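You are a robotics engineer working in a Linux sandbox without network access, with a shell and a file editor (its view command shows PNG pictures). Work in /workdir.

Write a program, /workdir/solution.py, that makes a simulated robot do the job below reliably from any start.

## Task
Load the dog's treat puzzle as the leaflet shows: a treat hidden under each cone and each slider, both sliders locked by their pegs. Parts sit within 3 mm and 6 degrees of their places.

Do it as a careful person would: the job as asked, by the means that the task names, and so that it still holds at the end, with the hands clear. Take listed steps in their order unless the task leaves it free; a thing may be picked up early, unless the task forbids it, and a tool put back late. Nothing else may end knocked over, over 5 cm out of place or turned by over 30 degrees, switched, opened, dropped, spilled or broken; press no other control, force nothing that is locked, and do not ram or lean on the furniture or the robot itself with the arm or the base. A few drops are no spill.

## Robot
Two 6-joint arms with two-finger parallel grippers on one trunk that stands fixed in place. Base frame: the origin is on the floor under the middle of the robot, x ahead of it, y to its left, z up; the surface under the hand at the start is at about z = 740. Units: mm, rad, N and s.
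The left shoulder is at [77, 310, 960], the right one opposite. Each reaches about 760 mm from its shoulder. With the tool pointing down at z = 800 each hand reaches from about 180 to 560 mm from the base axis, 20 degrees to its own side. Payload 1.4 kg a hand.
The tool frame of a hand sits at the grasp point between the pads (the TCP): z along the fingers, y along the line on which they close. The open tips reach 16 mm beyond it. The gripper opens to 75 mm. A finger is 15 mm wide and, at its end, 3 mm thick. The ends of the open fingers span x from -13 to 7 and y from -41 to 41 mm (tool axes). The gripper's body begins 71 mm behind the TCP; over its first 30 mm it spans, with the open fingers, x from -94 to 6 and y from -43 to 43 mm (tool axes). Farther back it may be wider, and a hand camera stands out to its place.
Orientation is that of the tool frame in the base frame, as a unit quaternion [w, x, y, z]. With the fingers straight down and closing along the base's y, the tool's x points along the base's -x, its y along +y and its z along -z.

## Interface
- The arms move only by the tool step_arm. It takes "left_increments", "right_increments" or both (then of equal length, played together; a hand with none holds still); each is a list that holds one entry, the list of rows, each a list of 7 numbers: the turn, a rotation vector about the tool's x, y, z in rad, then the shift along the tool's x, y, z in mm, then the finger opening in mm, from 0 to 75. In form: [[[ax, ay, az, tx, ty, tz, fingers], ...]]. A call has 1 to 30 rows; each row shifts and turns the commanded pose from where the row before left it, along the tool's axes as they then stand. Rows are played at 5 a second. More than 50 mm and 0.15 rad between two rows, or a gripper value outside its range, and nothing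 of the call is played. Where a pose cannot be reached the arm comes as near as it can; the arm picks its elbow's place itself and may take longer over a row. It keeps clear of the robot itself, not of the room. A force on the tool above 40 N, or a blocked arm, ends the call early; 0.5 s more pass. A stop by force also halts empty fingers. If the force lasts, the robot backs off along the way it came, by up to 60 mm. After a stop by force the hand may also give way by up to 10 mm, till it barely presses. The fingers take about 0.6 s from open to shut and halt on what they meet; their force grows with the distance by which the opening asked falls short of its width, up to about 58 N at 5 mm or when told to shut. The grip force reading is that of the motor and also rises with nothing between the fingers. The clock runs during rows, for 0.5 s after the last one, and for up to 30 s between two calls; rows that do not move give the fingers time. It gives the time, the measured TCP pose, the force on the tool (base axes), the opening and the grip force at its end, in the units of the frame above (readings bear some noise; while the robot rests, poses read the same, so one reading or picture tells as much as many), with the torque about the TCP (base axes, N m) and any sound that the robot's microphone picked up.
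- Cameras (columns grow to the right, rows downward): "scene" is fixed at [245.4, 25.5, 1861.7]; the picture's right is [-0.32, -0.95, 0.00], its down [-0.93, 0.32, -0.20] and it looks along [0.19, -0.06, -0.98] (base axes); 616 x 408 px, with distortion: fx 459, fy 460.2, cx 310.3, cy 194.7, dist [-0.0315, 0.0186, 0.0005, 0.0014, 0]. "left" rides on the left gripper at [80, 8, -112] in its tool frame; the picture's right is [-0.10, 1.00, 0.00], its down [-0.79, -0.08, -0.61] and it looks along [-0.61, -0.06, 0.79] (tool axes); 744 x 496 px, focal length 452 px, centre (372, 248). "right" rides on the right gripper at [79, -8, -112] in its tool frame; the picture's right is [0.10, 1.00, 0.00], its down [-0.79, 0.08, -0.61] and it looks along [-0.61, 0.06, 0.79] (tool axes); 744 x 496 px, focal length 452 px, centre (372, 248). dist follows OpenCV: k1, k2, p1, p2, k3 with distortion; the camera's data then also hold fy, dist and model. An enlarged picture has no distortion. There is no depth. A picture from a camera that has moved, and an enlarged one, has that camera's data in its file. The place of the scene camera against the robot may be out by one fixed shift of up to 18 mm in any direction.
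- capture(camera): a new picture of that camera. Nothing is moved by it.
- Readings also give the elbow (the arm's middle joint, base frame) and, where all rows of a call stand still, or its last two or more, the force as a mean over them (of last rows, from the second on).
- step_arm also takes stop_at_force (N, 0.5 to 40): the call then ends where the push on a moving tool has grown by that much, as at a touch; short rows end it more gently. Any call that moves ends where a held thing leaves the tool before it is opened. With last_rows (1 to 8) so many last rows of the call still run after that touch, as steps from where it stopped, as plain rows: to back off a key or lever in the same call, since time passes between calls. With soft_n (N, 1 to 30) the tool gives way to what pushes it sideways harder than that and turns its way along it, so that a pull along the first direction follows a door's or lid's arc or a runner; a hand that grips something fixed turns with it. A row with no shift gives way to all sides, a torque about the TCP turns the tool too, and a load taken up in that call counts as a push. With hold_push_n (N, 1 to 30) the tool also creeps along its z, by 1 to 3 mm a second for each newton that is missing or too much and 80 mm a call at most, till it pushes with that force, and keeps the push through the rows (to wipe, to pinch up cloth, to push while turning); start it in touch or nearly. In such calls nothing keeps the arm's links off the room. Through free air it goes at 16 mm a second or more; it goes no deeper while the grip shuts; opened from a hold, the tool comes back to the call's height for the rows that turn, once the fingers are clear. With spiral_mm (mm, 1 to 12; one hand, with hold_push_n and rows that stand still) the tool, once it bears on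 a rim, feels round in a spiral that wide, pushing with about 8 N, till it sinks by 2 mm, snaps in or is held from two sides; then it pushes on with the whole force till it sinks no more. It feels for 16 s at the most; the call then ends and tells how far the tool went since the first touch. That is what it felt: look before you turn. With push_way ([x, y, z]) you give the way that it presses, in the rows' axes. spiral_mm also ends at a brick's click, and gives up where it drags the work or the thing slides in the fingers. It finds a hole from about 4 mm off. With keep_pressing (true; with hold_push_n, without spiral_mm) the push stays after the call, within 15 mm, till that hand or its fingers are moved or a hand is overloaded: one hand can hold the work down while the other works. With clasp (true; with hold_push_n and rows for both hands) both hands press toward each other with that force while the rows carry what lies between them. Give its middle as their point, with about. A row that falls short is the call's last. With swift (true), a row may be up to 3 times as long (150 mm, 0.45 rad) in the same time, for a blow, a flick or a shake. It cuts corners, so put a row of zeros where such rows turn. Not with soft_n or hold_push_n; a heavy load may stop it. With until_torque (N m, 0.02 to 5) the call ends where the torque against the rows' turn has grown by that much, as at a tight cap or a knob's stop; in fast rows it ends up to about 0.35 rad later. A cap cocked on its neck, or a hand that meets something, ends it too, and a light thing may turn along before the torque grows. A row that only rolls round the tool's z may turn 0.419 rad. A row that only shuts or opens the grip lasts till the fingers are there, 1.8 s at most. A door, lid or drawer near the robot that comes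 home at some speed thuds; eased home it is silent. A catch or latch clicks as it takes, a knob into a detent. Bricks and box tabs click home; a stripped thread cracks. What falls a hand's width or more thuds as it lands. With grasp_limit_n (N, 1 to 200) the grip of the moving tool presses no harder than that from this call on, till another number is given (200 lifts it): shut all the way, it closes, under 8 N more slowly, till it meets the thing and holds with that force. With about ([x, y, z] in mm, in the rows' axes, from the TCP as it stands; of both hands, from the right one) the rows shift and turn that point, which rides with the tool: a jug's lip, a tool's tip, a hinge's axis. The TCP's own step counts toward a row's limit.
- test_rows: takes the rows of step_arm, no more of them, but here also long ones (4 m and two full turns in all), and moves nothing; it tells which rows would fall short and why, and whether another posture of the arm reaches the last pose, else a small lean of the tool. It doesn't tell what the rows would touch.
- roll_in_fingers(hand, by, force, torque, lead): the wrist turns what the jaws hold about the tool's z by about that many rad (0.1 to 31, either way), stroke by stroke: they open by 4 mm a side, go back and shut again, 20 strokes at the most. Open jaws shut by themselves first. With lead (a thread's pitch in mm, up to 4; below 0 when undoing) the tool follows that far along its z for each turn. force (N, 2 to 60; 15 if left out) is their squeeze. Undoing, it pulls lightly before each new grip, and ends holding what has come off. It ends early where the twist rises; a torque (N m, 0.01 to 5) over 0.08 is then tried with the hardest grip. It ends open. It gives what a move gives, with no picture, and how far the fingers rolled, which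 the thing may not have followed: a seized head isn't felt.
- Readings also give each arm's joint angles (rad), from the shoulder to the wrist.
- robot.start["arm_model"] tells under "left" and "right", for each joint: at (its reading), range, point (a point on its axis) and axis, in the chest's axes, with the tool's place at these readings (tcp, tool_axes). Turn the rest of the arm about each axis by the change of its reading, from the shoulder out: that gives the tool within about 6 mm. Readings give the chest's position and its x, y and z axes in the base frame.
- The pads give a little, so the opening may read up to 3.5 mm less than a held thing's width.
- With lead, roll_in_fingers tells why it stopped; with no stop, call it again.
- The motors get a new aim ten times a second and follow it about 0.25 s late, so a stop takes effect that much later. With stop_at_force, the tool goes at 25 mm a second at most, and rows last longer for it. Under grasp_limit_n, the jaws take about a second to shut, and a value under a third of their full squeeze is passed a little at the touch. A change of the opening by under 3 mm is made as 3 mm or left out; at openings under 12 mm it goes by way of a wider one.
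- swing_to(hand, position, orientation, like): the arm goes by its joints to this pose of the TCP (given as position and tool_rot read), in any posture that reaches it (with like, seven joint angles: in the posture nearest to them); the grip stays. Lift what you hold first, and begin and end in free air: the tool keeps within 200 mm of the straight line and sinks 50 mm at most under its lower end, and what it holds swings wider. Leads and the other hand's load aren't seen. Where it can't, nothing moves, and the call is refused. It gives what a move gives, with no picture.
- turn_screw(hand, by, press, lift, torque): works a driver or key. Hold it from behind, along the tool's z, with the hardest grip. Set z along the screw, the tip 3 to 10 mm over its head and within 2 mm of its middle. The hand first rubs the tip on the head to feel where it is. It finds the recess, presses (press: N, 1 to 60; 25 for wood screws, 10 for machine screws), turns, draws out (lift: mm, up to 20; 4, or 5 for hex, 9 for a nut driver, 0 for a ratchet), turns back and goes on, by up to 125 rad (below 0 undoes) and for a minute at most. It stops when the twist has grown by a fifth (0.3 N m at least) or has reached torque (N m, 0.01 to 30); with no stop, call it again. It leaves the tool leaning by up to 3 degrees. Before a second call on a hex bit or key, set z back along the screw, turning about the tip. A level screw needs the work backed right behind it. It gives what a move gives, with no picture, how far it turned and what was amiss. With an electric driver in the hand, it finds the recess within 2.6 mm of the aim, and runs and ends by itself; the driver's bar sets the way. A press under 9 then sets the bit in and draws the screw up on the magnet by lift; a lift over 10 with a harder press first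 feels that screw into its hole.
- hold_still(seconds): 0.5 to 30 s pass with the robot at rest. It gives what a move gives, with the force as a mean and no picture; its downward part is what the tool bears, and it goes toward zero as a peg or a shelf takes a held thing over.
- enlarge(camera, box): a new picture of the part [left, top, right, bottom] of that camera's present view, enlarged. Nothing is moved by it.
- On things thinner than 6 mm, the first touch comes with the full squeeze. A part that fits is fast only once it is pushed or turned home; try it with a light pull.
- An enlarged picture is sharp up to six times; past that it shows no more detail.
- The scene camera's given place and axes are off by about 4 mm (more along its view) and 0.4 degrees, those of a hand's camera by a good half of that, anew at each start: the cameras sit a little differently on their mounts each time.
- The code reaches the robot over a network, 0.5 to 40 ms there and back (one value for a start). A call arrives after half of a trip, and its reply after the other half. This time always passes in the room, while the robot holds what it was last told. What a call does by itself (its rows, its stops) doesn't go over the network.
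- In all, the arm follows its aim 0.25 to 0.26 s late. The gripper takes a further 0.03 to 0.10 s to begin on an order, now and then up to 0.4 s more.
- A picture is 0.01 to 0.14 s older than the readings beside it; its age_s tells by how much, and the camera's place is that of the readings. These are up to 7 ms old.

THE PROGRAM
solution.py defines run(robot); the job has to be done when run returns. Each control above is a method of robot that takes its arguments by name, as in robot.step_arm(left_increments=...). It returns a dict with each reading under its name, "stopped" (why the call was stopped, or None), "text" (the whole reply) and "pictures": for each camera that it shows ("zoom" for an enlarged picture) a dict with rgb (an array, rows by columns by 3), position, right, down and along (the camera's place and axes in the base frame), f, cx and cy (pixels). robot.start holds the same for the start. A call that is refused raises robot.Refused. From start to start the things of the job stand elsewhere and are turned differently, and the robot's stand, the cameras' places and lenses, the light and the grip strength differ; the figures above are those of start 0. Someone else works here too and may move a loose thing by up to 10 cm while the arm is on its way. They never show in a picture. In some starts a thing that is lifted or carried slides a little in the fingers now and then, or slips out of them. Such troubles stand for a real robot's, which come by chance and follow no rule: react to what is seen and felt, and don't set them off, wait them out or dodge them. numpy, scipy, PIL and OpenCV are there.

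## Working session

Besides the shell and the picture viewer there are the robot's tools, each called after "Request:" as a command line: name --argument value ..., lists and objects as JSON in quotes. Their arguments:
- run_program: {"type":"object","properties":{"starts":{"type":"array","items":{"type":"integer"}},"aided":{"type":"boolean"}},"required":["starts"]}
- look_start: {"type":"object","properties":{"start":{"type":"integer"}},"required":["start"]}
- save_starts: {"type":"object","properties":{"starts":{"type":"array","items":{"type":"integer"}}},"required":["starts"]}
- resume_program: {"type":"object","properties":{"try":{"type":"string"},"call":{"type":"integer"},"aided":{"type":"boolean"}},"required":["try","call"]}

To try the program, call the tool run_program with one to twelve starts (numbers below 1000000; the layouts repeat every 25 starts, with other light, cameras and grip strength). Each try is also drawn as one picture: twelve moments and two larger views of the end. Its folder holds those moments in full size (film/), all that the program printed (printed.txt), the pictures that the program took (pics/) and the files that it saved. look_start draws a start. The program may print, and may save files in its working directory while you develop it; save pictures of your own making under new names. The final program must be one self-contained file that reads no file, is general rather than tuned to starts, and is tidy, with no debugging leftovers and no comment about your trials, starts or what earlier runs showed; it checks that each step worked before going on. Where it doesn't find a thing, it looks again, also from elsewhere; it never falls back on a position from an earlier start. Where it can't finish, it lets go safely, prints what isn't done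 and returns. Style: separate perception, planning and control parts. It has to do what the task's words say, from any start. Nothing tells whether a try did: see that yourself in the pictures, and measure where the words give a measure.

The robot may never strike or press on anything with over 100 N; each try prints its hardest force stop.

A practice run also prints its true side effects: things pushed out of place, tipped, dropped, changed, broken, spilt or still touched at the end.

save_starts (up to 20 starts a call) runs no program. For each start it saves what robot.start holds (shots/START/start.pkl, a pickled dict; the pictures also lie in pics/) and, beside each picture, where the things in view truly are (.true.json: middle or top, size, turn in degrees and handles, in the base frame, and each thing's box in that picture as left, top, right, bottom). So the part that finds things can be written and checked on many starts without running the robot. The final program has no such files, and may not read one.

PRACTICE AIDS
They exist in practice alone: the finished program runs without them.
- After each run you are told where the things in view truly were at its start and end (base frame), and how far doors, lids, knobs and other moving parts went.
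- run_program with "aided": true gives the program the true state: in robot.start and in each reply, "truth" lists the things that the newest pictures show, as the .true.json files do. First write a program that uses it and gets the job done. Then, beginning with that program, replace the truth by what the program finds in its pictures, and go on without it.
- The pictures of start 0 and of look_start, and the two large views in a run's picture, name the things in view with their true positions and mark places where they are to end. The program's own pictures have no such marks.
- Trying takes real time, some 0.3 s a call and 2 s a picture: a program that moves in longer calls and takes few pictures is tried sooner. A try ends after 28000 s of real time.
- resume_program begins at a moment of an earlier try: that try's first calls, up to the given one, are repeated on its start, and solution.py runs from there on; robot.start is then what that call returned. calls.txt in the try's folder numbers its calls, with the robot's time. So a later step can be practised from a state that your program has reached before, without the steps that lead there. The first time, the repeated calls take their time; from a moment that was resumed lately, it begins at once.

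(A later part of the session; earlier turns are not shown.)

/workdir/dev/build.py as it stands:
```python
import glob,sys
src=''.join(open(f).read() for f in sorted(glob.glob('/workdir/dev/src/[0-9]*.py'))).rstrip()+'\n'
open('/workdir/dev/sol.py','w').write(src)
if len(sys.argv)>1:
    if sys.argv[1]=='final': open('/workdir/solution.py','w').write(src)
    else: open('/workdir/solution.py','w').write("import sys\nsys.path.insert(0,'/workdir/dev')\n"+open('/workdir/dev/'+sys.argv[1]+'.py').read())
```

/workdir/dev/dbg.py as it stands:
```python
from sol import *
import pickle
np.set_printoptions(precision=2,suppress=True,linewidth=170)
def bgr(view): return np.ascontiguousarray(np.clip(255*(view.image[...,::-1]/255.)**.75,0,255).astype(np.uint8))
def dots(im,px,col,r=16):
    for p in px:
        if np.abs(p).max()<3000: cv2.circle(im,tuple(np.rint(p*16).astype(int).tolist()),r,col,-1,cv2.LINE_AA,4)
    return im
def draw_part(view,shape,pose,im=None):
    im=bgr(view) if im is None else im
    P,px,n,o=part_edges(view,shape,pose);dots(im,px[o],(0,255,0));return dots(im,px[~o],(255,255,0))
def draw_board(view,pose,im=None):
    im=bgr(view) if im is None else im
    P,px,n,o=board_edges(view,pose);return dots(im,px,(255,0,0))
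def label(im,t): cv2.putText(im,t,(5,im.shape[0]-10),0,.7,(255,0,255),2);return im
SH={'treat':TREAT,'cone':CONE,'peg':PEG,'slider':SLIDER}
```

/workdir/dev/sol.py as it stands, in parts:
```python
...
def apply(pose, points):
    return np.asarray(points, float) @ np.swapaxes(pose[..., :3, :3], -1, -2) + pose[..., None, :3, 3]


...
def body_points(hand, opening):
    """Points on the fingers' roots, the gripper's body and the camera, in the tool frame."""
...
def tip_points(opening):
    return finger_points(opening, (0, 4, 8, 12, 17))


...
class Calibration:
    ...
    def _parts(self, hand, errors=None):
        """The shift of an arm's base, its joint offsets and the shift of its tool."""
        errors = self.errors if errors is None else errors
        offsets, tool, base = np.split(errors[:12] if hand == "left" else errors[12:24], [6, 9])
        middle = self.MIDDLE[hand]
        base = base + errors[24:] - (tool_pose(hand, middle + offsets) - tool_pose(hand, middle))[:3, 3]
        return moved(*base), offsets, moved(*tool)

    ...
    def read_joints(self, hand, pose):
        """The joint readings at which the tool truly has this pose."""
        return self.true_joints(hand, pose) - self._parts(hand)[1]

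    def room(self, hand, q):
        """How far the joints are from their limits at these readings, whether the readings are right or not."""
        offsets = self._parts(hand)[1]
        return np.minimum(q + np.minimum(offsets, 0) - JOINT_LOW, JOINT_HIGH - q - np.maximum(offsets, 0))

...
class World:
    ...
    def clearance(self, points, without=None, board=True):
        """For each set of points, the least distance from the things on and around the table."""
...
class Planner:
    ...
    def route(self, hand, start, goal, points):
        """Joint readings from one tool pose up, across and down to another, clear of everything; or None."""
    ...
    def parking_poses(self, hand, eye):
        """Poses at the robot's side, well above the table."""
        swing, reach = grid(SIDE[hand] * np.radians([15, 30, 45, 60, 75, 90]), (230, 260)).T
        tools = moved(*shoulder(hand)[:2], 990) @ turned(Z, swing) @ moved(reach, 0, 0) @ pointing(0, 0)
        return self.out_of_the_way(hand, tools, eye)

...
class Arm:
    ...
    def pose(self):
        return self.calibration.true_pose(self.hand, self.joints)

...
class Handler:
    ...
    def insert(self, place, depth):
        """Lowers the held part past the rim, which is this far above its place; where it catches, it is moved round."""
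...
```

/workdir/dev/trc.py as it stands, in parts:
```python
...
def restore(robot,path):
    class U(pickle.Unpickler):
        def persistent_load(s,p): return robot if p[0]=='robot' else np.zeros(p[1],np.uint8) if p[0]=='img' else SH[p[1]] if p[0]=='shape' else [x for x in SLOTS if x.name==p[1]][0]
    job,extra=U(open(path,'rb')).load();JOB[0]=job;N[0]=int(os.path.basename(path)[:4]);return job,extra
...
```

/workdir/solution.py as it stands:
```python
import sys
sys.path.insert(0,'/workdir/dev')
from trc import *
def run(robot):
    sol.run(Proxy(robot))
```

```bash
cd /workdir/dev; cat src/60_skills.py
```

```text
# ---------------------------------------------------------------- control: picking and placing

GENTLE, FIRM = 3, 20
SLIPS = np.array([moved(*GRIP_POINT + depth * CAMERA[:3, 2]) @ turned(Y, turn) @ moved(*-GRIP_POINT)
                  for depth, turn in grid((-7, 0, 7), np.radians(np.arange(-48, 49, 8)))])


class Handler:
    """Picks parts up and puts them down with one arm.

    `held` is the part in the fingers, in the tool frame, and `board` the board's pose as this hand last saw it.
    """

    def __init__(self, arm, world, planner):
        self.arm, self.hand, self.world, self.planner = arm, arm.hand, world, planner
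        self.held = self.board = None

    def travel(self, *goals, rest=4):
        """Goes to the first of these poses to which there is a clear way."""
        arm = self.arm
        points = [body_points(self.hand, arm.read("width")), tip_points(arm.read("width"))]
        if self.held:
            points.append(apply(self.held.pose, self.held.shape.corners[::3]))
        for goal in goals:
            path = self.planner.route(self.hand, arm.pose, goal, np.vstack(points))
            if path is not None:
                arm.follow(path, rest=rest)
                arm.resync()
                return
        raise Setback(f"there is no clear way for the {self.hand} hand")

    def retreat(self):
        if self.arm.pose[2, 3] < TABLE + 90:
            self.arm.rise(35)

    def fix_mount(self):
        """Finds where the camera sits on the hand, from how it sees the fingertips."""
        arm = self.arm
        for pose in self.planner.plain_views(self.hand):
            self.travel(pose)
            arm.look(self.world.bare)
            view = arm.look_closely(apply(arm.pose, tip_points(WIDE_OPEN + 10)))
            shift = fingertip_shift(view, arm.pose, arm.read("width"))
            if shift is not None:
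                arm.mount = moved(*shift) @ arm.mount
                return

    def calibrate(self):
        """Learns the arm's errors from three views of the board."""
        self.fix_mount()
        arm, wanted = self.arm, 3
        for pose in self.planner.board_views(self.hand):
            self.travel(pose, rest=6)
            view = arm.look(self.world.bare)
            with suppress(Setback):
                self.accept_board(fit_board(view, search_board(view, self.world.board), [0.04] * 3 + [15] * 3))
                arm.calibration.learn(self.hand, arm.joints, apply(self.board, BOARD.outline),
                                      apply(self.world.board, BOARD.outline), [2, 2, 0.7])
                wanted -= 1
            if not wanted:
                return
        raise Setback(f"the {self.hand} hand does not see the board")

    def look_around(self, pose):
        """Looks for the missing parts from this tool pose."""
        self.arm.opening = WIDE_OPEN
        self.travel(pose)
        self.world.add(self.world.find_loose(self.arm.look(), filter(self.world.missing, SHAPES), 8))

    def examine(self, thing, pose):
        """Looks from this tool pose at how a thing lies, and strikes it off the list if it is not there."""
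        shape, world = thing.shape, self.world
        self.arm.opening, self.board = WIDE_OPEN, world.board
        self.travel(pose, rest=6)
        seen = world.find_loose(self.close_view(thing, 4), [shape], 8)
        found = min(seen, key=lambda other: length(other.middle - thing.middle), default=None)
        if found is None or length(found.middle - thing.middle) > 40:
            world.loose.remove(thing)
            return
        turn = 0.2 if found.on_board else 0.03
        thing.pose = self.measure(found, [turn, turn, 0.2, 5, 5, 3 if found.on_board else 1.5])
        if not thing.on_board:
            thing.pose = on_table(*thing.pose[:2, 3], heading(thing.pose)) if found.upright else shape.grounded(thing.pose, TABLE)

    def close_view(self, thing, margin=1.2):
        """An enlarged view round a thing, with the placed parts in front of it marked as covered."""
        corners = apply(thing.pose, thing.shape.corners)
        view = self.arm.look_closely(thing.middle + margin * (corners - thing.middle))
        view.board = self.board
        for slot, place in self.world.placed.items():
            other = Thing(slot.shape, self.board @ place)
            if slot.shape is not TREAT and length(other.middle - view.eye) < length(thing.middle - view.eye) - 15:
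                view.covered |= grown(view.silhouette(other.shape.pieces, other.pose), 6)
        return view

    @staticmethod
    def trusted(fit, shape):
        if fit.matched < 12 or fit.share < 0.45:
            raise Setback(f"the {shape.name} is not where it should be")
        return fit.pose

    def fit(self, thing, doubt, loyalty=1.0):
        """Fits a part to an enlarged picture; the doubts are along the hand's forward, sideways and upward axes."""
        return fit_part(self.close_view(thing), thing.shape, thing.pose, stiffness_of(doubt, bearing(self.arm.pose)), loyalty)

    def measure(self, thing, doubt):
        return self.trusted(self.fit(thing, doubt), thing.shape)

    def measure_seated(self, slot):
        """Measures where the part in a slot sits."""
        self.track_board()
        near = self.world.placed[slot]
        fit = fit_seated(self.close_view(Thing(slot.shape, self.board @ near)), slot, near)
        self.world.placed[slot] = inverse(self.board) @ self.trusted(fit, slot.shape)

    def find_board(self):
        self.accept_board(refind_board(self.arm.look(), self.world.board))

    def track_board(self):
        view = self.arm.look()
        fit = fit_board(view, self.board, [0.004] * 3 + [1.5] * 3, (8, 6, 4, 3, 2, 2))
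        self.accept_board(fit if fit.share > 0.8 else best_of([fit, refind_board(view, self.world.board)]))

    def accept_board(self, fit):
        if fit.matched < 30 or fit.share < 0.5:
            raise Setback("the board is not where it should be")
        self.board = fit.pose

    def pick(self, thing, grip):
        arm, shape = self.arm, thing.shape
        arm.opening, self.board = pick_opening(thing), self.world.board
        self.travel(look_pose(thing.pose @ grip), rest=8)
        view = arm.look()
        slid = slide_onto(view, shape, thing.pose, part_mask(view, shape))
        if slid.share < (0.3 if thing.on_board else 0.5):
            raise Setback(f"the {shape.name} is not where it should be")
        seen, turn = Thing(shape, slid.pose), 0.04 if thing.on_board else 0.012
        seen.pose = self.measure(seen, [turn, turn, 0.1, 6, 6, 4])
        arm.move(seen.pose @ grip @ moved(0, 0, -LOOK_BACK / 2), rest=4)
        arm.resync()
        seen.pose = self.measure(seen, [turn, turn, 0.05, 3, 3, 3])
        for _ in range(3):
            arm.move(seen.pose @ grip, stride=5, rest=2)
            seen.pose = self.measure(seen, [turn, turn, 0.05, 2, 2, 2])
            if length((seen.pose @ grip - arm.pose)[:3, 3]) < 1.6:
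                break
        self.close_on(seen, GENTLE if shape is TREAT else FIRM)
        self.world.loose.remove(thing)
        arm.rise(25)
        self.check_held(sideways=1.5)

    def close_on(self, thing, force):
        self.arm.set_opening(0, grasp_limit_n=force)
        self.held = Thing(thing.shape, between_fingers(inverse(self.arm.pose) @ thing.pose))
        self.check_width()

    def holds(self):
        """Whether a part is in the fingers; one that has gone is forgotten."""
        if self.held and not -4.5 < self.arm.read("width") - self.held.shape.width < 2.5:
            self.held = None
        return self.held is not None

    def check_width(self):
        name = self.held.shape.name
        if not self.holds():
            raise Setback(f"the {name} is not in the fingers")

    def check_held(self, sideways=0.3):
        """Measures how the part sits in the fingers, and seeks it all round if it does not show where it was."""
        self.check_width()
        shape, tool, doubt = self.held.shape, self.arm.pose, [0.015, 0.04, 0.05, 2, sideways, 2]
        before = Thing(shape, tool @ self.held.pose)
        fit = self.fit(before, doubt, loyalty=1.05)
        if fit.share < 0.75:
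            sought = search_part(self.close_view(before, 2), shape, tool @ SLIPS @ self.held.pose,
                                 stiffness_of([0.015, 0.15, 0.05, 8, 1, 8], bearing(tool)))
            again = self.fit(Thing(shape, sought.pose), doubt)
            fit = again if again.share > fit.share + 0.08 else fit
        self.held.pose = inverse(tool) @ self.trusted(fit, shape)
        turn, shift = np.split(change_between(before.pose, fit.pose), 2)
        if length(turn) > 0.1 or length(shift) > 5:
            raise Slip(f"the {shape.name} has shifted in the fingers")

    def tool_for(self, place, height=0.0):
        """The tool pose that brings the held part this high over a place on the board."""
        return self.board @ raised(place, height) @ inverse(self.held.pose)

    def on_board(self):
        return inverse(self.board) @ self.arm.pose @ self.held.pose

    def miss(self, place):
        """How far the held part is from a place, along the board's axes."""
        return (self.on_board() - place)[:3, 3]

    def align(self, place, tolerance):
        """Servos the held part to a place above the board."""
        for _ in range(6):
            self.arm.move(self.tool_for(place), stride=5, rest=2)
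            self.arm.resync()
            self.track_board()
            self.check_held()
            if np.all(np.abs(self.miss(place)) < tolerance):
                break

    def place(self, slot):
        shape = slot.shape
        grips = turned(Z, spins(shape)) @ inverse(self.held.pose)
        spin = self.planner.best_spin(self.planner.slot_costs(self.hand, slot, grips), shape)
        entry = slot.entry @ spin
        self.board = self.world.board
        self.travel(self.tool_for(entry, 85 - entry[2, 3]), rest=6)
        self.find_board()
        self.check_held()
        self.align(raised(entry, BOARD.TOP + 7 - entry[2, 3]), (2, 2, 3))
        if shape is TREAT:
            self.align(raised(entry, finger_lift(entry @ inverse(self.held.pose))), (0.9, 0.9, 1.5))
        else:
            self.insert(entry, slot.rim - entry[2, 3])
        self.world.placed[slot] = entry
        if shape is SLIDER:
            self.arm.set_opening(SLIDER.width + 6)
            self.held = None
            self.slide(slot)
        else:
            self.release(shape)

    def insert(self, place, depth):
        """Lowers the held part past the rim, which is this far above its place; where it catches, it is moved round."""
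        tolerance = (1.5, 0.6, 2) if self.held.shape is SLIDER else (0.8, 0.8, 2)
        for radius in (2, 2.5, 3.5, 3.5):
            self.align(raised(place, depth + 3), tolerance)
            self.arm.move(self.tool_for(place, depth - 6), stride=1.5, rest=1)
            if self.miss(place)[2] > depth - 3.8:
                self.arm.stir(radius)
            if self.miss(place)[2] < depth - 2.5 and self.seat(place, depth):
                return
        raise Setback(f"the {self.held.shape.name} does not go in")

    def seat(self, place, depth):
        """Presses the held part straight down from where it is; tells whether it went in."""
        for press in (1.5, 4.5):
            self.arm.move(raised(self.arm.pose, -self.miss(place)[2] - press), stride=1.5, rest=1)
            self.track_board()
            self.check_held()
            if not 2 < self.miss(place)[2] < depth - 4:
                break
        return self.miss(place)[2] < depth - 7

    def slide(self, slot):
        """Takes the slider between the fingers lightly and slides it under the lips, up to the channel's end."""
        arm, placed = self.arm, self.world.placed
        self.measure_seated(slot)
        outward, home = np.sign(slot.home[0, 3]), slot.home @ turned(Z, np.pi * (placed[slot][0, 0] < 0))
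        try:
            self.close_on(Thing(SLIDER, self.board @ placed[slot]), GENTLE)
            for _ in range(6):
                left = self.world.offset(slot)[0] * outward
                goal = left - 24 if left > 22 else -7
                arm.move(self.tool_for(moved(outward * goal, 0, 0) @ home, -1.5), stride=3, rest=2)
                self.track_board()
                placed[slot] = moved(outward * max(self.miss(home)[0] * outward, 0), 0, 0) @ home
                if goal < 0:
                    break
            arm.relax()
        finally:
            self.release(SLIDER)

    def reach_slider(self, slot, grip):
        """Brings the open fingers round the knob of a slider that sits in its channel."""
        arm, placed = self.arm, self.world.placed
        arm.opening = SLIDER.width + 14
        self.travel(self.world.board @ moved(*placed[slot][:3, 3] + 50 * UP) @ grip, rest=6)
        self.find_board()
        for height in (22, 0):
            self.measure_seated(slot)
            arm.move(self.board @ moved(*placed[slot][:3, 3] + height * UP) @ grip, stride=5, rest=2)

    def centre_treat(self, slot, touch):
        """Strokes a treat towards the middle of its well with the shut fingertips, which carry it a little each time."""
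        arm, world = self.arm, self.world
        top = slot.home[:3, 3] + TREAT.height * UP
        arm.opening = 0.0
        self.travel(world.board @ moved(*top + 60 * UP) @ touch, rest=6)
        self.find_board()
        stroke, press, look_height = 10.0, 1.0, 8 + 70 * max(np.pi - lean(touch) - 0.3, 0)
        for _ in range(8):
            offset = np.append(world.offset(slot), 0)
            start = top + offset + unit(offset) * stroke / 2.6
            arm.move(self.board @ moved(*start + 5 * UP) @ touch, stride=6, rest=2)
            arm.resync()
            self.track_board()
            arm.move(self.board @ moved(*start - press * UP) @ touch, stride=1.5, rest=1)
            arm.sweep(self.board[:3, :3] @ unit(offset) * -stroke)
            arm.rise(look_height, stride=4, rest=2)
            self.measure_seated(slot)
            if length(world.offset(slot)) < AIMED_FIT - 0.8:
                break
            carried = (offset[:2] - world.offset(slot)) @ unit(offset[:2])
            if carried < 0.25:
                press = min(press + 0.8, 5)
            stroke = np.clip(stroke * np.clip(length(world.offset(slot)) / max(carried, 0.1), 0.6, 1.4), 4, 16)
        arm.rise(25)

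    def release(self, shape):
        self.arm.set_opening(shape.width + (1 if shape is TREAT else 2) * RELEASE_SLACK)
        self.held = None
        self.arm.rise(28, stride=5)

    def set_down(self, spot):
        shape = self.held.shape
        self.board = self.world.board
        self.travel(raised(self.landing(spot), 25))
        self.check_held()
        self.arm.move(raised(self.landing(spot), -2), stride=3, rest=2)
        self.release(shape)
        self.world.loose.append(Thing(shape, spot))

    def landing(self, spot):
        cost, tool = self.planner.landing(self.hand, self.held, spot)
        if not np.isfinite(cost):
            raise Setback(f"the {self.held.shape.name} cannot be put down as it is held")
        return tool

    def let_go(self):
        """Lowers the held part, as it is held, onto the table below and opens the fingers."""
        arm, shape = self.arm, self.held.shape
        points = np.vstack([apply(self.held.pose, shape.corners), body_points(self.hand, WIDE_OPEN), tip_points(shape.width)])
        arm.move(raised(arm.pose, TABLE + 1 - apply(arm.pose, points)[:, 2].min()), stride=4, rest=2)
        self.release(shape)
```

```bash
cd /workdir/dev; cat src/70_job.py src/35_calibration.py; cat trc.py; cat /tmp/p1.py
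```

```text
# ---------------------------------------------------------------- control: the job

MOST_STEPS, MOST_SETBACKS, MOST_CORRECTIONS, MOST_SEARCHES = 100, 12, 4, 2
PATIENCE = 4


class Job:
    """Surveys the table and carries out one step at a time until the puzzle is loaded."""

    def __init__(self, robot):
        self.scene, self.calibration = SceneCamera(robot), Calibration()
        self.world = World(self.scene.table)
        self.planner = Planner(self.world, self.calibration)
        self.handlers = {hand: Handler(Arm(robot, hand, self.calibration), self.world, self.planner) for hand in SIDE}
        self.parked, self.calibrated, self.corrections, self.vain_searches = set(), set(), Counter(), 0
        self.working = self.reached_for = None
        self.setbacks = []

    def use(self, hand):
        self.park(but=hand)
        self.parked.discard(hand)
        self.working = self.handlers[hand]
        return self.working

    def park(self, but=None):
        """Takes the hands out of the way; one that holds a part waits low over the table."""
        for hand in sorted(set(SIDE) - self.parked - {but}):
            handler, eye = self.handlers[hand], self.scene.pose[:3, 3]
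            handler.retreat()
            if handler.holds():
                handler.travel(*self.planner.waiting_poses(hand, handler.arm.pose, eye)[:12], rest=1)
            else:
                handler.travel(*self.planner.parking_poses(hand, eye), rest=1)
                self.parked.add(hand)

    def look(self, points):
        view = self.scene.look(points)
        for hand, handler in self.handlers.items():
            view.covered |= view.silhouette(arm_pieces(hand, self.calibration.true_joints(hand, handler.arm.pose)), np.eye(4))
        return view

    def survey(self):
        self.park()
        view = self.look(apply(self.world.table, grid((TABLE_NEAR, TABLE_FAR), (-570, 570), (0, 100))))
        self.locate_board(view)
        if self.reached_for:
            self.inspect_slots()
        self.list_things(view)

    def locate_board(self, view):
        world, leaflet = self.world, find_leaflet(view)
        world.leaflet = world.leaflet if leaflet is None else leaflet
        world.mask_surroundings(view, 1)
        fit = find_board(view, [0.005, 0.005, 0.1, 15, 15, 12 if world.board is None else 0.1])
        if fit is None:
            raise Setback("the board is not to be seen")
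        if world.board is None:
            view.pose = self.scene.pose = raised(self.scene.pose, TABLE - fit.pose[2, 3])
        world.board = on_table(*fit.pose[:2, 3], heading(fit.pose))

    def inspect_slots(self):
        """Finds which slots hold their parts, and how; what is covered or out of sight counts as unchanged."""
        world = self.world
        view = self.look(apply(world.board, BOARD.block.pieces[0] * (1.08, 1.1, 1.8)))
        view.board = fit_board(view, world.board, [0.002, 0.002, 0.004, 1, 1, 0.1], (6, 4, 3, 2, 2)).pose
        for slot in sorted(SLOTS, key=lambda slot: slot.cover is not None):
            around = apply(view.board @ world.placed.get(slot, slot.home), circle(slot.shape.radius, slot.shape.height, 8))
            if slot.cover not in world.placed and not view.lookup(view.covered, view.pixels(around), True).any():
                world.placed[slot] = find_in_slot(view, slot)
                if world.placed[slot] is None:
                    del world.placed[slot]

    def list_things(self, view):
        """Lists the loose parts; where too few show, those known from before are taken to be still there."""
        world = self.world
        before, world.loose = world.loose, world.find_loose(view, SHAPES, 2)
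        world.add([thing for thing in before if thing is not self.reached_for and world.missing(thing.shape)])
        world.hidden = view.lookup(view.covered, view.pixels(world.spots), True) | ~view.shows(world.spots)

    def calibrate(self, hand):
        """Calibrates an arm against the board, which has to stay put meanwhile."""
        board = self.world.board
        self.calibration.forget(hand)
        self.use(hand).calibrate()
        self.survey()
        if length(apply(self.world.board, BOARD.outline) - apply(board, BOARD.outline)).max() < 3:
            self.calibrated.add(hand)

    def search(self):
        """Looks over the table with the hands' cameras until no part is missing."""
        self.vain_searches += 1
        for hand, pose in self.planner.search_views(12):
            self.use(hand).look_around(pose)
            if not any(map(self.world.missing, SHAPES)):
                self.vain_searches = 0
                break

    def correct(self, slot):
        self.corrections[slot] += 1
        if slot.shape is TREAT:
            hand, touch = self.planner.stroking(slot)
            self.use(hand).centre_treat(slot, touch)
        else:
            hand, grip = self.planner.sliding(slot)
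            self.use(hand).reach_slider(slot, grip)
            self.use(hand).slide(slot)

    def fetch(self, shape):
        """Brings one part of this shape on its way; those that may have fallen come first."""
        for thing in [thing for thing in self.world.loose if thing.shape is shape and self.planner.doubtful(thing)]:
            hand, pose = self.planner.close_look(thing)
            self.use(hand).examine(thing, pose)
            if thing in self.world.loose and (thing.on_board or not thing.upright):
                return self.carry_out(self.planner.righting(thing))
        return self.carry_out(self.planner.next_transfer(shape))

    def carry_out(self, transfer):
        handler = self.use(transfer.hand)
        if not handler.held:
            self.reached_for = transfer.thing
            handler.pick(transfer.thing, transfer.grip)
        if transfer.slot:
            handler.place(transfer.slot)
        else:
            handler.set_down(transfer.spot)

    def next_step(self):
        """What is to be done next, or None."""
        for hand, handler in self.handlers.items():
            if hand not in self.calibrated:
                return partial(self.calibrate, hand)
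            if handler.holds():
                return partial(self.carry_out, self.planner.onward(hand, handler.held))
        if any(map(self.world.missing, SHAPES)) and self.vain_searches < MOST_SEARCHES:
            return self.search
        for shape in SHAPES:
            for slot in self.world.askew(shape):
                if shape in (TREAT, SLIDER) and self.corrections[slot] < MOST_CORRECTIONS:
                    return partial(self.correct, slot)
            if self.world.vacant(shape):
                return partial(self.fetch, shape)
        return None

    def step(self):
        """Looks at the scene, unless a slip is all that has happened, and does one step; tells whether there was one."""
        self.working = None
        if len(self.setbacks) >= PATIENCE:
            self.empty_hands()
        if not (self.setbacks and isinstance(self.setbacks[-1], Slip) and any(map(Handler.holds, self.handlers.values()))):
            self.survey()
        action = self.next_step()
        if action:
            action()
        return action is not None

    def empty_hands(self):
        """Puts down on bare table whatever is held."""
        self.park()
        for handler in filter(Handler.holds, self.handlers.values()):
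            handler.let_go()
            self.setbacks = self.setbacks[-1:]

    def do(self):
        for _ in range(MOST_STEPS):
            try:
                if not self.step():
                    break
                self.setbacks = []
            except Setback as setback:
                print(f"Looking again: {setback}.")
                if self.working and not isinstance(setback, Slip):
                    self.planner.mishaps.append((self.working.hand, self.working.arm.pose))
                self.setbacks.append(setback)
                if len(self.setbacks) == MOST_SETBACKS:
                    break
        self.finish()

    def finish(self):
        """Puts down whatever is still held, clears the hands and tells what is not done."""
        for action in (self.empty_hands, self.park):
            with suppress(Setback):
                action()
        undone = [f"the {slot.name} is not in its place" for slot in SLOTS
                  if slot not in self.world.placed or length(self.world.offset(slot)) > 3]
        print("Not done: " + "; ".join(undone) + "." if undone else "The puzzle is loaded.")


def run(robot):
    Job(robot).do()
# ---------------------------------------------------------------- perception: where the hands truly are

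class Calibration:
    """Maps joint readings to true tool poses in the scene camera's frame, learnt from what the hand cameras see.

    Each arm has six joint offsets, a shift of its tool and a shift of its base; a last shift is shared by both.
    The offsets are taken to leave the tool's position unchanged in the middle of the arm's range.
    """
    ARM_DOUBT = np.concatenate([np.radians([0.6, 0.8, 1.0, 3.0, 2.2, 2.6]), [1.5, 1.5, 2.5], [2.5] * 3])
    DOUBT = np.concatenate([ARM_DOUBT, ARM_DOUBT, [9.0, 9.0, 2.0]])
    MIDDLE = {hand: joint_angles(hand, moved(400, 280 * side, 860) @ pointing(0, 0)) for hand, side in SIDE.items()}

    def __init__(self):
        self.errors = np.zeros(len(self.DOUBT))
        self.sightings = {hand: [] for hand in SIDE}

    def _parts(self, hand, errors=None):
        """The shift of an arm's base, its joint offsets and the shift of its tool."""
        errors = self.errors if errors is None else errors
        offsets, tool, base = np.split(errors[:12] if hand == "left" else errors[12:24], [6, 9])
        middle = self.MIDDLE[hand]
        base = base + errors[24:] - (tool_pose(hand, middle + offsets) - tool_pose(hand, middle))[:3, 3]
        return moved(*base), offsets, moved(*tool)

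    def true_pose(self, hand, q, errors=None):
        base, offsets, tool = self._parts(hand, errors)
        return base @ tool_pose(hand, q + offsets) @ tool

    def true_joints(self, hand, pose):
        base, _, tool = self._parts(hand)
        return joint_angles(hand, inverse(base) @ pose @ inverse(tool))

    def read_joints(self, hand, pose):
        """The joint readings at which the tool truly has this pose."""
        return self.true_joints(hand, pose) - self._parts(hand)[1]

    def room(self, hand, q):
        """How far the joints are from their limits at these readings, whether the readings are right or not."""
        offsets = self._parts(hand)[1]
        return np.minimum(q + np.minimum(offsets, 0) - JOINT_LOW, JOINT_HIGH - q - np.maximum(offsets, 0))

    def forget(self, hand):
        self.sightings[hand] = []

    def learn(self, hand, q, seen, known, doubt):
        """Takes in points, as the hand saw them under the present mapping and as the scene camera knows them."""
        in_tool = apply(inverse(self.true_pose(hand, q)), seen)
        self.sightings[hand] += [np.concatenate([q, a, b, doubt]) for a, b in zip(in_tool, known)]
        tables = {name: np.array(rows) for name, rows in self.sightings.items() if rows}

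        def misfit(scaled):
            gaps = [(apply(self.true_pose(name, rows[:, :6], scaled * self.DOUBT), rows[:, None, 6:9])[:, 0]
                     - rows[:, 9:12]) / rows[:, 12:] for name, rows in tables.items()]
            gaps = np.vstack(gaps).ravel()
            return np.concatenate([gaps / (1 + (gaps / 3) ** 2) ** 0.25, scaled])

        self.errors = least_squares(misfit, self.errors / self.DOUBT, max_nfev=15).x * self.DOUBT


"""debug monkeypatches"""
from dbg import *
import sol,time,os
LOG=open('log.txt','w',buffering=1);N=[0];TR=[None];REC={}
D=np.array([57.3,57.3,57.3,1,1,1])
def log(*a): print(f'[{N[0]}]',*a,file=LOG)
class Proxy:
    verbose=0
    def __init__(s,r): s.r=r;s.start=r.start;s.Refused=r.Refused
    def __getattr__(s,name):
        f=getattr(s.r,name)
        def g(**k):
            r=f(**k);N[0]+=1
            if 'truth' in r: TR[0]=r['truth']
            if name=='step_arm':
                h='left' if 'left_increments' in k else 'right';rows=k[h+'_increments'][0]
                o={a:b for a,b in k.items() if 'incr' not in a}
                s.last=f"  step {h[0]} n={len(rows)} t={r['time_s']:.0f} {o or ''} F={np.array(r[h+'_contact_force'])} w={r[h+'_width']} g={r[h+'_grasp_force']}"+(f" STOP {r['stopped']}" if r['stopped'] else '')
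                extra=[l for l in r['text'].split('\n') if not l.startswith(('left','right','time_s','chest'))]
                extra+=[l for l in r['text'].split('\n') if 'out of reach' in l]
                if extra: log('  TEXT',' / '.join(extra)[:400])
                if getattr(s,'verbose',0): log(r['text'],[k for k in r])
            return r
        return g
def wrap(obj,name,after=None,before=None):
    f=getattr(obj,name)
    def g(*a,**k):
        if before: before(*a,**k)
        r=f(*a,**k)
        if after: after(r,*a,**k)
        return r
    setattr(obj,name,g)
os.makedirs('d',exist_ok=True)
def sv(name,im): cv2.imwrite(f'd/{N[0]:04d}_{name}.jpg',im,[1,88])
def rec(kind,view,**k):
    pickle.dump(dict(kind=kind,n=N[0],pic=view.pic,pose=view.pose,white=view.white,covered=np.packbits(view.covered),board=view.board,**k),open(f'd/{N[0]:04d}_{kind}.pkl','wb'))
def a_view(r,self,picture,pose,white): self.pic={k:picture[k] for k in ('f','cx','cy')};self.pic['png']=cv2.imencode('.png',picture['rgb'])[1];self.white=white
wrap(View,'__init__',a_view)
wrap(Arm,'play',lambda r,s,*a,**k:log(s.robot.last,'lag',(s.reading-s.command)[:3,3],'q',np.degrees(s.joints).round()))
def a_part(f,view,shape,guess,doubt,*a,**k):
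    if QUIET[0]: return
    log(f' fit {shape.name} {f.matched}/{f.expected}',change_between(guess,f.pose)*D,'at',f.pose[:3,3]);sv(shape.name,label(draw_part(view,shape,f.pose),str(N[0])));rec('part',view,shape=shape.name,guess=guess,doubt=doubt,fit=f.pose)
wrap(sol,'fit_part',a_part)
def a_board(f,view,guess,doubt,*a,**k):
    if view.eye[2]>1200: return
    log(f' fit board {f.matched}/{f.expected}',change_between(guess,f.pose)*D);sv('board',label(draw_board(view,f.pose),str(N[0])));rec('board',view,guess=guess,doubt=doubt,fit=f.pose)
wrap(sol,'fit_board',a_board)
QUIET=[0]
def a_slide(r,v,sh,g,*a):
    if not QUIET[0]: log(' slide',(r.pose-g)[:3,3],round(r.share,2));sv('look',draw_part(v,sh,r.pose));rec('look',v,shape=sh.name,guess=g)
wrap(sol,'slide_onto',a_slide)
def a_search(f,view,shape,guesses,doubt):
    QUIET[0]=0;g=guesses[len(guesses)//2];log(f' SEARCH {shape.name} {f.matched}/{f.expected}',change_between(g,f.pose)*D);sv('search',label(draw_part(view,shape,f.pose),str(N[0])));rec('search',view,shape=shape.name,guesses=guesses,doubt=doubt,fit=f.pose)
wrap(sol,'search_part',a_search,lambda *a:QUIET.__setitem__(0,1))
wrap(sol,'refind_board',lambda f,view,guess:(log(f' refind board {f.matched}/{f.expected}',change_between(guess,f.pose)*D),sv('board',label(draw_board(view,f.pose),str(N[0]))),rec('refind',view,guess=guess,fit=f.pose)))
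wrap(sol,'fingertip_shift',lambda r,v,tool,o:(log(' tips',r),sv('tips',bgr(v)),rec('tips',v,tool=tool,opening=o)))
def tilt(g): return int(round(np.degrees(np.arctan2(-g[2,0],-g[2,2]))))
wrap(Planner,'next_transfer',lambda t,s,*a,**k:log('TRANSFER',t and (t.hand,t.thing.shape.name,t.thing.pose[:3,3],'tilt',tilt(t.grip),t.slot and t.slot.name,round(t.cost,2))))
wrap(Planner,'righting',lambda t,s,*a,**k:log('RIGHTING',t.hand,t.thing.shape.name,t.thing.middle,'lean',np.degrees(lean(t.thing.pose)).round(),'grip tilt',tilt(t.grip),'world tilt',tilt(t.thing.pose@t.grip),'to',t.spot[:3,3],'lean',np.degrees(lean(t.spot)).round(),round(t.cost,2)))
wrap(Handler,'examine',lambda r,s,t,p:log('EXAMINED',s.hand,t.shape.name,t.middle,'axis',t.pose[:3,2],t in s.world.loose))
def a_held(r,s,*a,**k):
    if s.held is None: return
    h=s.held.pose;p=s.arm.pose@h;o=''
    if s.board is not None: b=inverse(s.board)@p;o=f'on board {b[:3,3]} axis {b[:2,2]*57.3} yaw {np.degrees(heading(b)):.1f}'
    log('  held',h[:3,3],'ax',h[:3,2],o)
wrap(Handler,'check_held',a_held)
def truth_on_board():
    T=TR[0] or [];b=[t for t in T if 'board' in t['name']]
    if not b: return
    B=on_table(*b[0]['centre'][:2],np.radians(b[0]['yaw']));o=[]
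    for t in T:
        p=apply(inverse(B),[t['centre']])[0]
        if t is not b[0] and abs(p[0])<170 and abs(p[1])<110: o.append(f"{t['name'].split()[-1]} {p.round(1)} t{t['tilt']}")
    log('  TRUTH board',b[0]['centre'],b[0]['yaw'],'; '.join(o))
def a_survey(r,s,*a,**k):
    w=s.world;log('SURVEY board',w.board[:2,3],np.degrees(heading(w.board)).round(1),[(t.shape.name[0]+('' if t.upright else f'/{np.degrees(lean(t.pose)):.0f}')+'B'*int(t.on_board),*t.middle[:2].round().astype(int).tolist()) for t in w.loose],'placed',' '.join(f'{x.shape.name[0]}{w.offset(x).round(1)}' for x in w.placed));truth_on_board()
wrap(Job,'survey',a_survey)
def odd():
    o=[(t['name'].split()[-1],t['centre'],t['tilt']) for t in TR[0] or [] if t.get('tilt',0)>8]
    if o: log('  TILTED',o)
wrap(Job,'survey',lambda *a:odd())
wrap(SceneCamera,'look',lambda v,s,p:(sv('scene',bgr(v)),rec('scene',v)))
wrap(Handler,'look_around',lambda r,s,p:log('LOOK_AROUND',s.hand,p[:3,3],[(t.shape.name[0],*t.pose[:3,3].round().astype(int).tolist()) for t in s.world.loose]))
for n in ('pick','place','set_down','release','align','insert','slide','centre_treat','reach_slider','let_go','seat'): wrap(Handler,n,before=lambda s,*a,n=n,**k:log(n.upper()))
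_init=Setback.__init__
def _sb(s,*a): log('SETBACK',*a);_init(s,*a)
Setback.__init__=_sb
def ready(job,hands):
    for h in hands:
        for k in range(3):
            job.park();job.survey()
            try: job.calibrate(h);break
            except Setback: pass

wrap(Arm,'stir',before=lambda s,r:log('STIR',r))

JOB=[None]
wrap(Job,'__init__',lambda r,s,*a:JOB.__setitem__(0,s))
class Pk(pickle.Pickler):
    def persistent_id(s,o):
        if isinstance(o,Proxy): return ('robot',0)
        if isinstance(o,Slot): return ('slot',o.name)
        if isinstance(o,Shape): return ('shape',o.name)
        if isinstance(o,np.ndarray) and o.ndim==3 and o.dtype==np.uint8: return ('img',o.shape)
def snap(tag,*extra):
    os.makedirs('state',exist_ok=True);Pk(open(f'state/{N[0]:04d}_{tag}.pkl','wb')).dump((JOB[0],extra))
def restore(robot,path):
    class U(pickle.Unpickler):
        def persistent_load(s,p): return robot if p[0]=='robot' else np.zeros(p[1],np.uint8) if p[0]=='img' else SH[p[1]] if p[0]=='shape' else [x for x in SLOTS if x.name==p[1]][0]
    job,extra=U(open(path,'rb')).load();JOB[0]=job;N[0]=int(os.path.basename(path)[:4]);return job,extra
wrap(Job,'step',before=lambda s:snap('step'))
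wrap(Handler,'place',before=lambda s,slot:snap('place',s,slot),after=lambda r,s,slot:snap('placed',s,slot))

def a_seat(f,view,slot,place):
    shape=slot.shape
    b=inverse(view.board)@f.pose;cov=coverage(view,shape,f.pose);who='scene' if view.eye[2]>1200 else 'hand'
    log(f' seated {who} {shape.name} {f.matched}/{f.expected} score {f.score:.0f} cov {cov:.2f}',b[:3,3],np.degrees(heading(b)).round(1));
    if who=='hand': sv('seat'+who,label(draw_part(view,shape,f.pose,draw_board(view,view.board)),str(N[0])));rec('seat'+who,view,shape=shape.name,slot=slot.name,place=place,fit=f.pose)
wrap(sol,'fit_seated',a_seat)
wrap(Planner,'stroking',lambda r,s,slot:log('STROKING',slot.name,r[0],tilt(r[1]),np.degrees(bearing(r[1])).round()))
wrap(Planner,'sliding',lambda r,s,slot:log('SLIDING',slot.name,r[0],tilt(r[1]),np.degrees(bearing(r[1])).round()))
import sys,os; sys.path.insert(0,'/workdir/dev');os.chdir('/tmp')
from trc import *
import glob,time
def state(s,k,mid):
    f=sorted(glob.glob(f'/workdir/runs/030_start{s}/state/*_step.pkl'))[k]
    job,_=restore(None,f);w=job.world;w2=World(on_table(0,mid,0));w.table,w.spots,w.hidden=w2.table,w2.spots,w2.hidden
    job.planner.calibration=Calibration();job.planner.mishaps=[];return job
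if __name__=='__main__':
  for s,mid in ((10,-48),(4,-144),(8,-8)):
    job=state(s,3,mid);p,w=job.planner,job.world
    for sh in SHAPES:
        t0=time.time()
        try: t=p.next_transfer(sh);print(s,sh.name,t.hand,t.thing.pose[:2,3],tilt(t.grip),t.slot and t.slot.name,round(t.cost,2),round(time.time()-t0,1))
        except Setback as e: print(s,sh.name,e)
    for h in SIDE:
        print(' park',h,p.parking_poses(h,job.scene.pose[:3,3])[:3,:2,3].round().tolist(),len(p.parking_poses(h,job.scene.pose[:3,3])),'wait',p.waiting_poses(h,pointing(0,.5),job.scene.pose[:3,3])[:3,:2,3].tolist())
    for sh in (PEG,CONE,SLIDER):
        old=[t for t in w.loose if t.shape is sh][0];keep=old.pose;o=[]
        for ly in sh.toppled(sh.fallen[:1],8):
            old.pose=moved(*keep[:3,3])@ly;t0=time.time()
            try: t=p.righting(old);o.append(f"{t.hand[0]}{tilt(t.grip)}/{tilt(old.pose@t.grip)}{'L' if lean(t.spot)>.1 else ''}:{t.cost:.1f}")
            except Setback as e: o.append('-')
        print(' ',sh.name,keep[:2,3].round(),' '.join(o),round(time.time()-t0,1));old.pose=keep
```

```bash
cd /workdir/runs; ls -d 031*; for s in 8 10 11 25; do echo == $s; grep -n -E "SETBACK|SURVEY|TRANSFER" 031_start$s/log.txt | cut -c1-220 | head -8; ls 031_start$s/state | head -30 | tr '\n' ' '; echo; done
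cat > /tmp/r1.py <<'E'
import sys,os; sys.path.insert(0,'/workdir/dev');os.chdir('/tmp')
from trc import *
import glob,time
for s in (8,10,11):
    f=sorted(glob.glob(f'/workdir/runs/031_start{s}/state/*_step.pkl'))[-1]
    job,_=restore(None,f);p,w=job.planner,job.world
    h=job.handlers['right'];arm=h.arm
    print(s,'table',w.table[:2,3],'pose',arm.pose[:3,3],'q',np.degrees(arm.joints).round(),'offs',np.degrees(p.calibration._parts('right')[1]).round(1))
    goals=p.parking_poses('right',job.scene.pose[:3,3]);print(len(goals),goals[:,:2,3].round().tolist())
    pts=np.vstack([body_points('right',75),tip_points(75)])
    print(' start clearance',w.clearance(apply(arm.pose,pts)), 'room',p.calibration.room('right',arm.joints))
    for g in goals[:3]:
        print('  goal q',np.degrees(p.calibration.read_joints('right',g)).round(),w.clearance(apply(g,pts)),p.route('right',arm.pose,g,pts) is not None)
E
cd /workdir/dev; python3 build.py; python3 /tmp/r1.py
```

```text
031_start10
031_start11
031_start25
031_start26
031_start27
031_start28
031_start30
031_start31
031_start4
031_start7
031_start8
031_start9
== 8
3:[6] SURVEY board [530.83  -9.1 ] -94.5 [('t', 334, -259), ('t', 418, -210), ('t', 306, 109), ('t/90', 289, 200), ('t/90', 359, 337), ('s', 607, -246), ('s', 695, 220), ('p', 522, -288), ('p', 652, 310), ('c', 448, -353
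14:[21] SURVEY board [530.92  -9.01] -94.5 [('t', 332, -258), ('t', 417, -210), ('t', 306, 109), ('t', 290, 205), ('t/90', 362, 337), ('s', 607, -246), ('s', 696, 221), ('p', 521, -288), ('p', 652, 310), ('c', 447, -352)
16:[25] SURVEY board [530.92  -9.01] -94.5 [('t', 332, -258), ('t', 417, -210), ('t', 306, 109), ('t', 290, 205), ('t/90', 362, 337), ('s', 607, -246), ('s', 696, 221), ('p', 521, -288), ('p', 652, 310), ('c', 447, -352)
26:[35] SETBACK there is no clear way for the right hand
27:[35] SETBACK there is no clear way for the right hand
28:[35] SETBACK there is no clear way for the right hand
29:[35] SETBACK there is no clear way for the right hand
30:[35] SETBACK there is no clear way for the right hand
0000_step.pkl 0021_step.pkl 0035_step.pkl 
== 10
3:[6] SURVEY board [617.21 -60.  ] -90.6 [('t', 336, -280), ('t', 364, -199), ('t', 428, 190), ('t', 483, 230), ('t', 591, 326), ('s', 731, -323), ('s', 561, 152), ('p', 506, -312), ('p', 736, 234), ('c', 633, -295), ('c
14:[21] SURVEY board [617.2 -60. ] -90.6 [('t', 336, -280), ('t', 363, -198), ('t', 428, 190), ('t', 483, 230), ('t', 591, 326), ('s', 731, -323), ('s', 561, 152), ('p', 507, -311), ('p', 736, 234), ('c', 633, -295), ('c
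16:[25] SURVEY board [617.19 -60.  ] -90.6 [('t', 336, -280), ('t', 364, -199), ('t', 428, 190), ('t', 483, 230), ('t', 591, 326), ('s', 731, -322), ('s', 561, 152), ('p', 506, -312), ('p', 736, 234), ('c', 633, -295), (
26:[34] SETBACK there is no clear way for the right hand
27:[34] SETBACK there is no clear way for the right hand
28:[34] SETBACK there is no clear way for the right hand
29:[34] SETBACK there is no clear way for the right hand
30:[34] SETBACK there is no clear way for the right hand
0000_step.pkl 0021_step.pkl 0034_step.pkl 
== 11
3:[6] SURVEY board [ 468.38 -159.7 ] 179.8 [('t', 248, -196), ('t', 375, -302), ('t', 327, 147), ('t', 348, 50), ('t', 394, 135), ('s', 560, 70), ('s', 642, -315), ('p', 539, -306), ('p', 652, 124), ('c', 442, -587), ('c
20:[30] SURVEY board [ 468.39 -159.71] 179.8 [('t', 248, -196), ('t', 375, -302), ('t', 327, 147), ('t', 349, 50), ('t', 394, 136), ('s', 560, 70), ('s', 642, -315), ('p', 542, -307), ('p', 654, 125), ('c', 444, -588), (
22:[34] SURVEY board [ 468.39 -159.71] 179.8 [('t', 248, -196), ('t', 375, -302), ('t', 327, 147), ('t', 349, 50), ('t', 394, 136), ('s', 561, 70), ('s', 642, -315), ('p', 542, -307), ('p', 653, 125), ('c', 444, -588), (
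32:[43] SETBACK there is no clear way for the right hand
33:[43] SETBACK there is no clear way for the right hand
34:[43] SETBACK there is no clear way for the right hand
35:[43] SETBACK there is no clear way for the right hand
36:[43] SETBACK there is no clear way for the right hand
0000_step.pkl 0030_step.pkl 0043_step.pkl 
== 25
3:[6] SURVEY board [ 507.72 -103.57] -173.0 [('t', 368, -402), ('t', 435, -372), ('t', 316, 101), ('t', 400, 79), ('t', 503, 225), ('s', 693, -289), ('s', 629, 66), ('p', 571, -273), ('p', 594, 188), ('c', 530, -476), ('
14:[21] SURVEY board [ 507.72 -103.57] -173.0 [('t', 368, -402), ('t', 435, -372), ('t', 317, 100), ('t', 400, 79), ('t', 504, 224), ('s', 693, -289), ('s', 630, 65), ('p', 569, -273), ('p', 594, 189), ('c', 530, -475), 
16:[25] SURVEY board [ 507.72 -103.56] -173.0 [('t', 368, -402), ('t', 435, -372), ('t', 317, 100), ('t', 400, 79), ('t', 504, 224), ('s', 693, -289), ('s', 630, 65), ('p', 569, -273), ('p', 594, 189), ('c', 530, -475), 
27:[40] SURVEY board [ 507.72 -103.57] -173.0 [('t', 368, -402), ('t', 435, -372), ('t', 317, 100), ('t', 400, 79), ('t', 504, 224), ('s', 693, -289), ('s', 630, 65), ('p', 569, -273), ('p', 594, 189), ('c', 530, -475), 
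29:[44] SURVEY board [ 507.71 -103.57] -173.0 [('t', 368, -402), ('t', 435, -372), ('t', 317, 100), ('t', 400, 79), ('t', 504, 224), ('s', 693, -289), ('s', 630, 65), ('p', 569, -273), ('p', 594, 189), ('c', 530, -475), 
31:[44] TRANSFER ('right', 'treat', array([ 368.14, -401.5 ,  740.  ]), 'tilt', 10, 'treat under slider 2', np.float64(0.72))
81:[89] SURVEY board [ 507.72 -103.57] -173.0 [('t', 435, -372), ('t', 317, 100), ('t', 400, 79), ('t', 504, 224), ('s', 693, -289), ('s', 630, 65), ('p', 569, -273), ('p', 594, 189), ('c', 530, -475), ('c', 495, 84), ('
105:[117] SURVEY board [ 507.72 -103.57] -173.0 [('t', 435, -372), ('t', 317, 100), ('t', 400, 79), ('t', 504, 224), ('s', 693, -289), ('s', 630, 65), ('p', 569, -273), ('p', 594, 189), ('c', 530, -475), ('c', 495, 84), 
0000_step.pkl 0021_step.pkl 0040_step.pkl 0056_place.pkl 0078_placed.pkl 0078_step.pkl 0107_step.pkl 0134_place.pkl 0151_placed.pkl 0151_step.pkl 0174_place.pkl 0174_step.pkl 0189_placed.pkl 0189_step.pkl 0232_step.pkl 0254_place.pkl 0265_placed.pkl 0265_step.pkl 0293_place.pkl 0308_placed.pkl 0308_step.pkl 0319_step.pkl 0328_step.pkl 0337_step.pkl 0346_step.pkl 0355_step.pkl 0364_step.pkl 0373_step.pkl 0382_step.pkl 0391_step.pkl 
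8 table [ 0. -8.] pose [537.27 -51.83 855.83] q [27. 68. 28. 66. 11. 25.] offs [-0.9  2.8 -4.  -5.9  2.4 -0.5]
0 []
 start clearance 60.0 room [2.02 0.76 0.17 0.38 1.3  1.62]
10 table [  0. -48.] pose [494.32 -75.19 901.58] q [ 22.  40.  71.  49. -17. -32.] offs [ 0.6 -0.7 -0.1 -3.4  1.8  1.8]
0 []
 start clearance 60.0 room [2.1  1.3  0.99 0.67 1.23 1.51]
11 table [   0. -148.] pose [ 483.15 -194.58  866.49] q [12. 40. 76. 55.  5. 25.] offs [ 0.2  0.3 -0.1 -4.3  1.5  1. ]
0 []
 start clearance 60.0 room [2.29 1.29 1.09 0.57 1.42 1.61]
```

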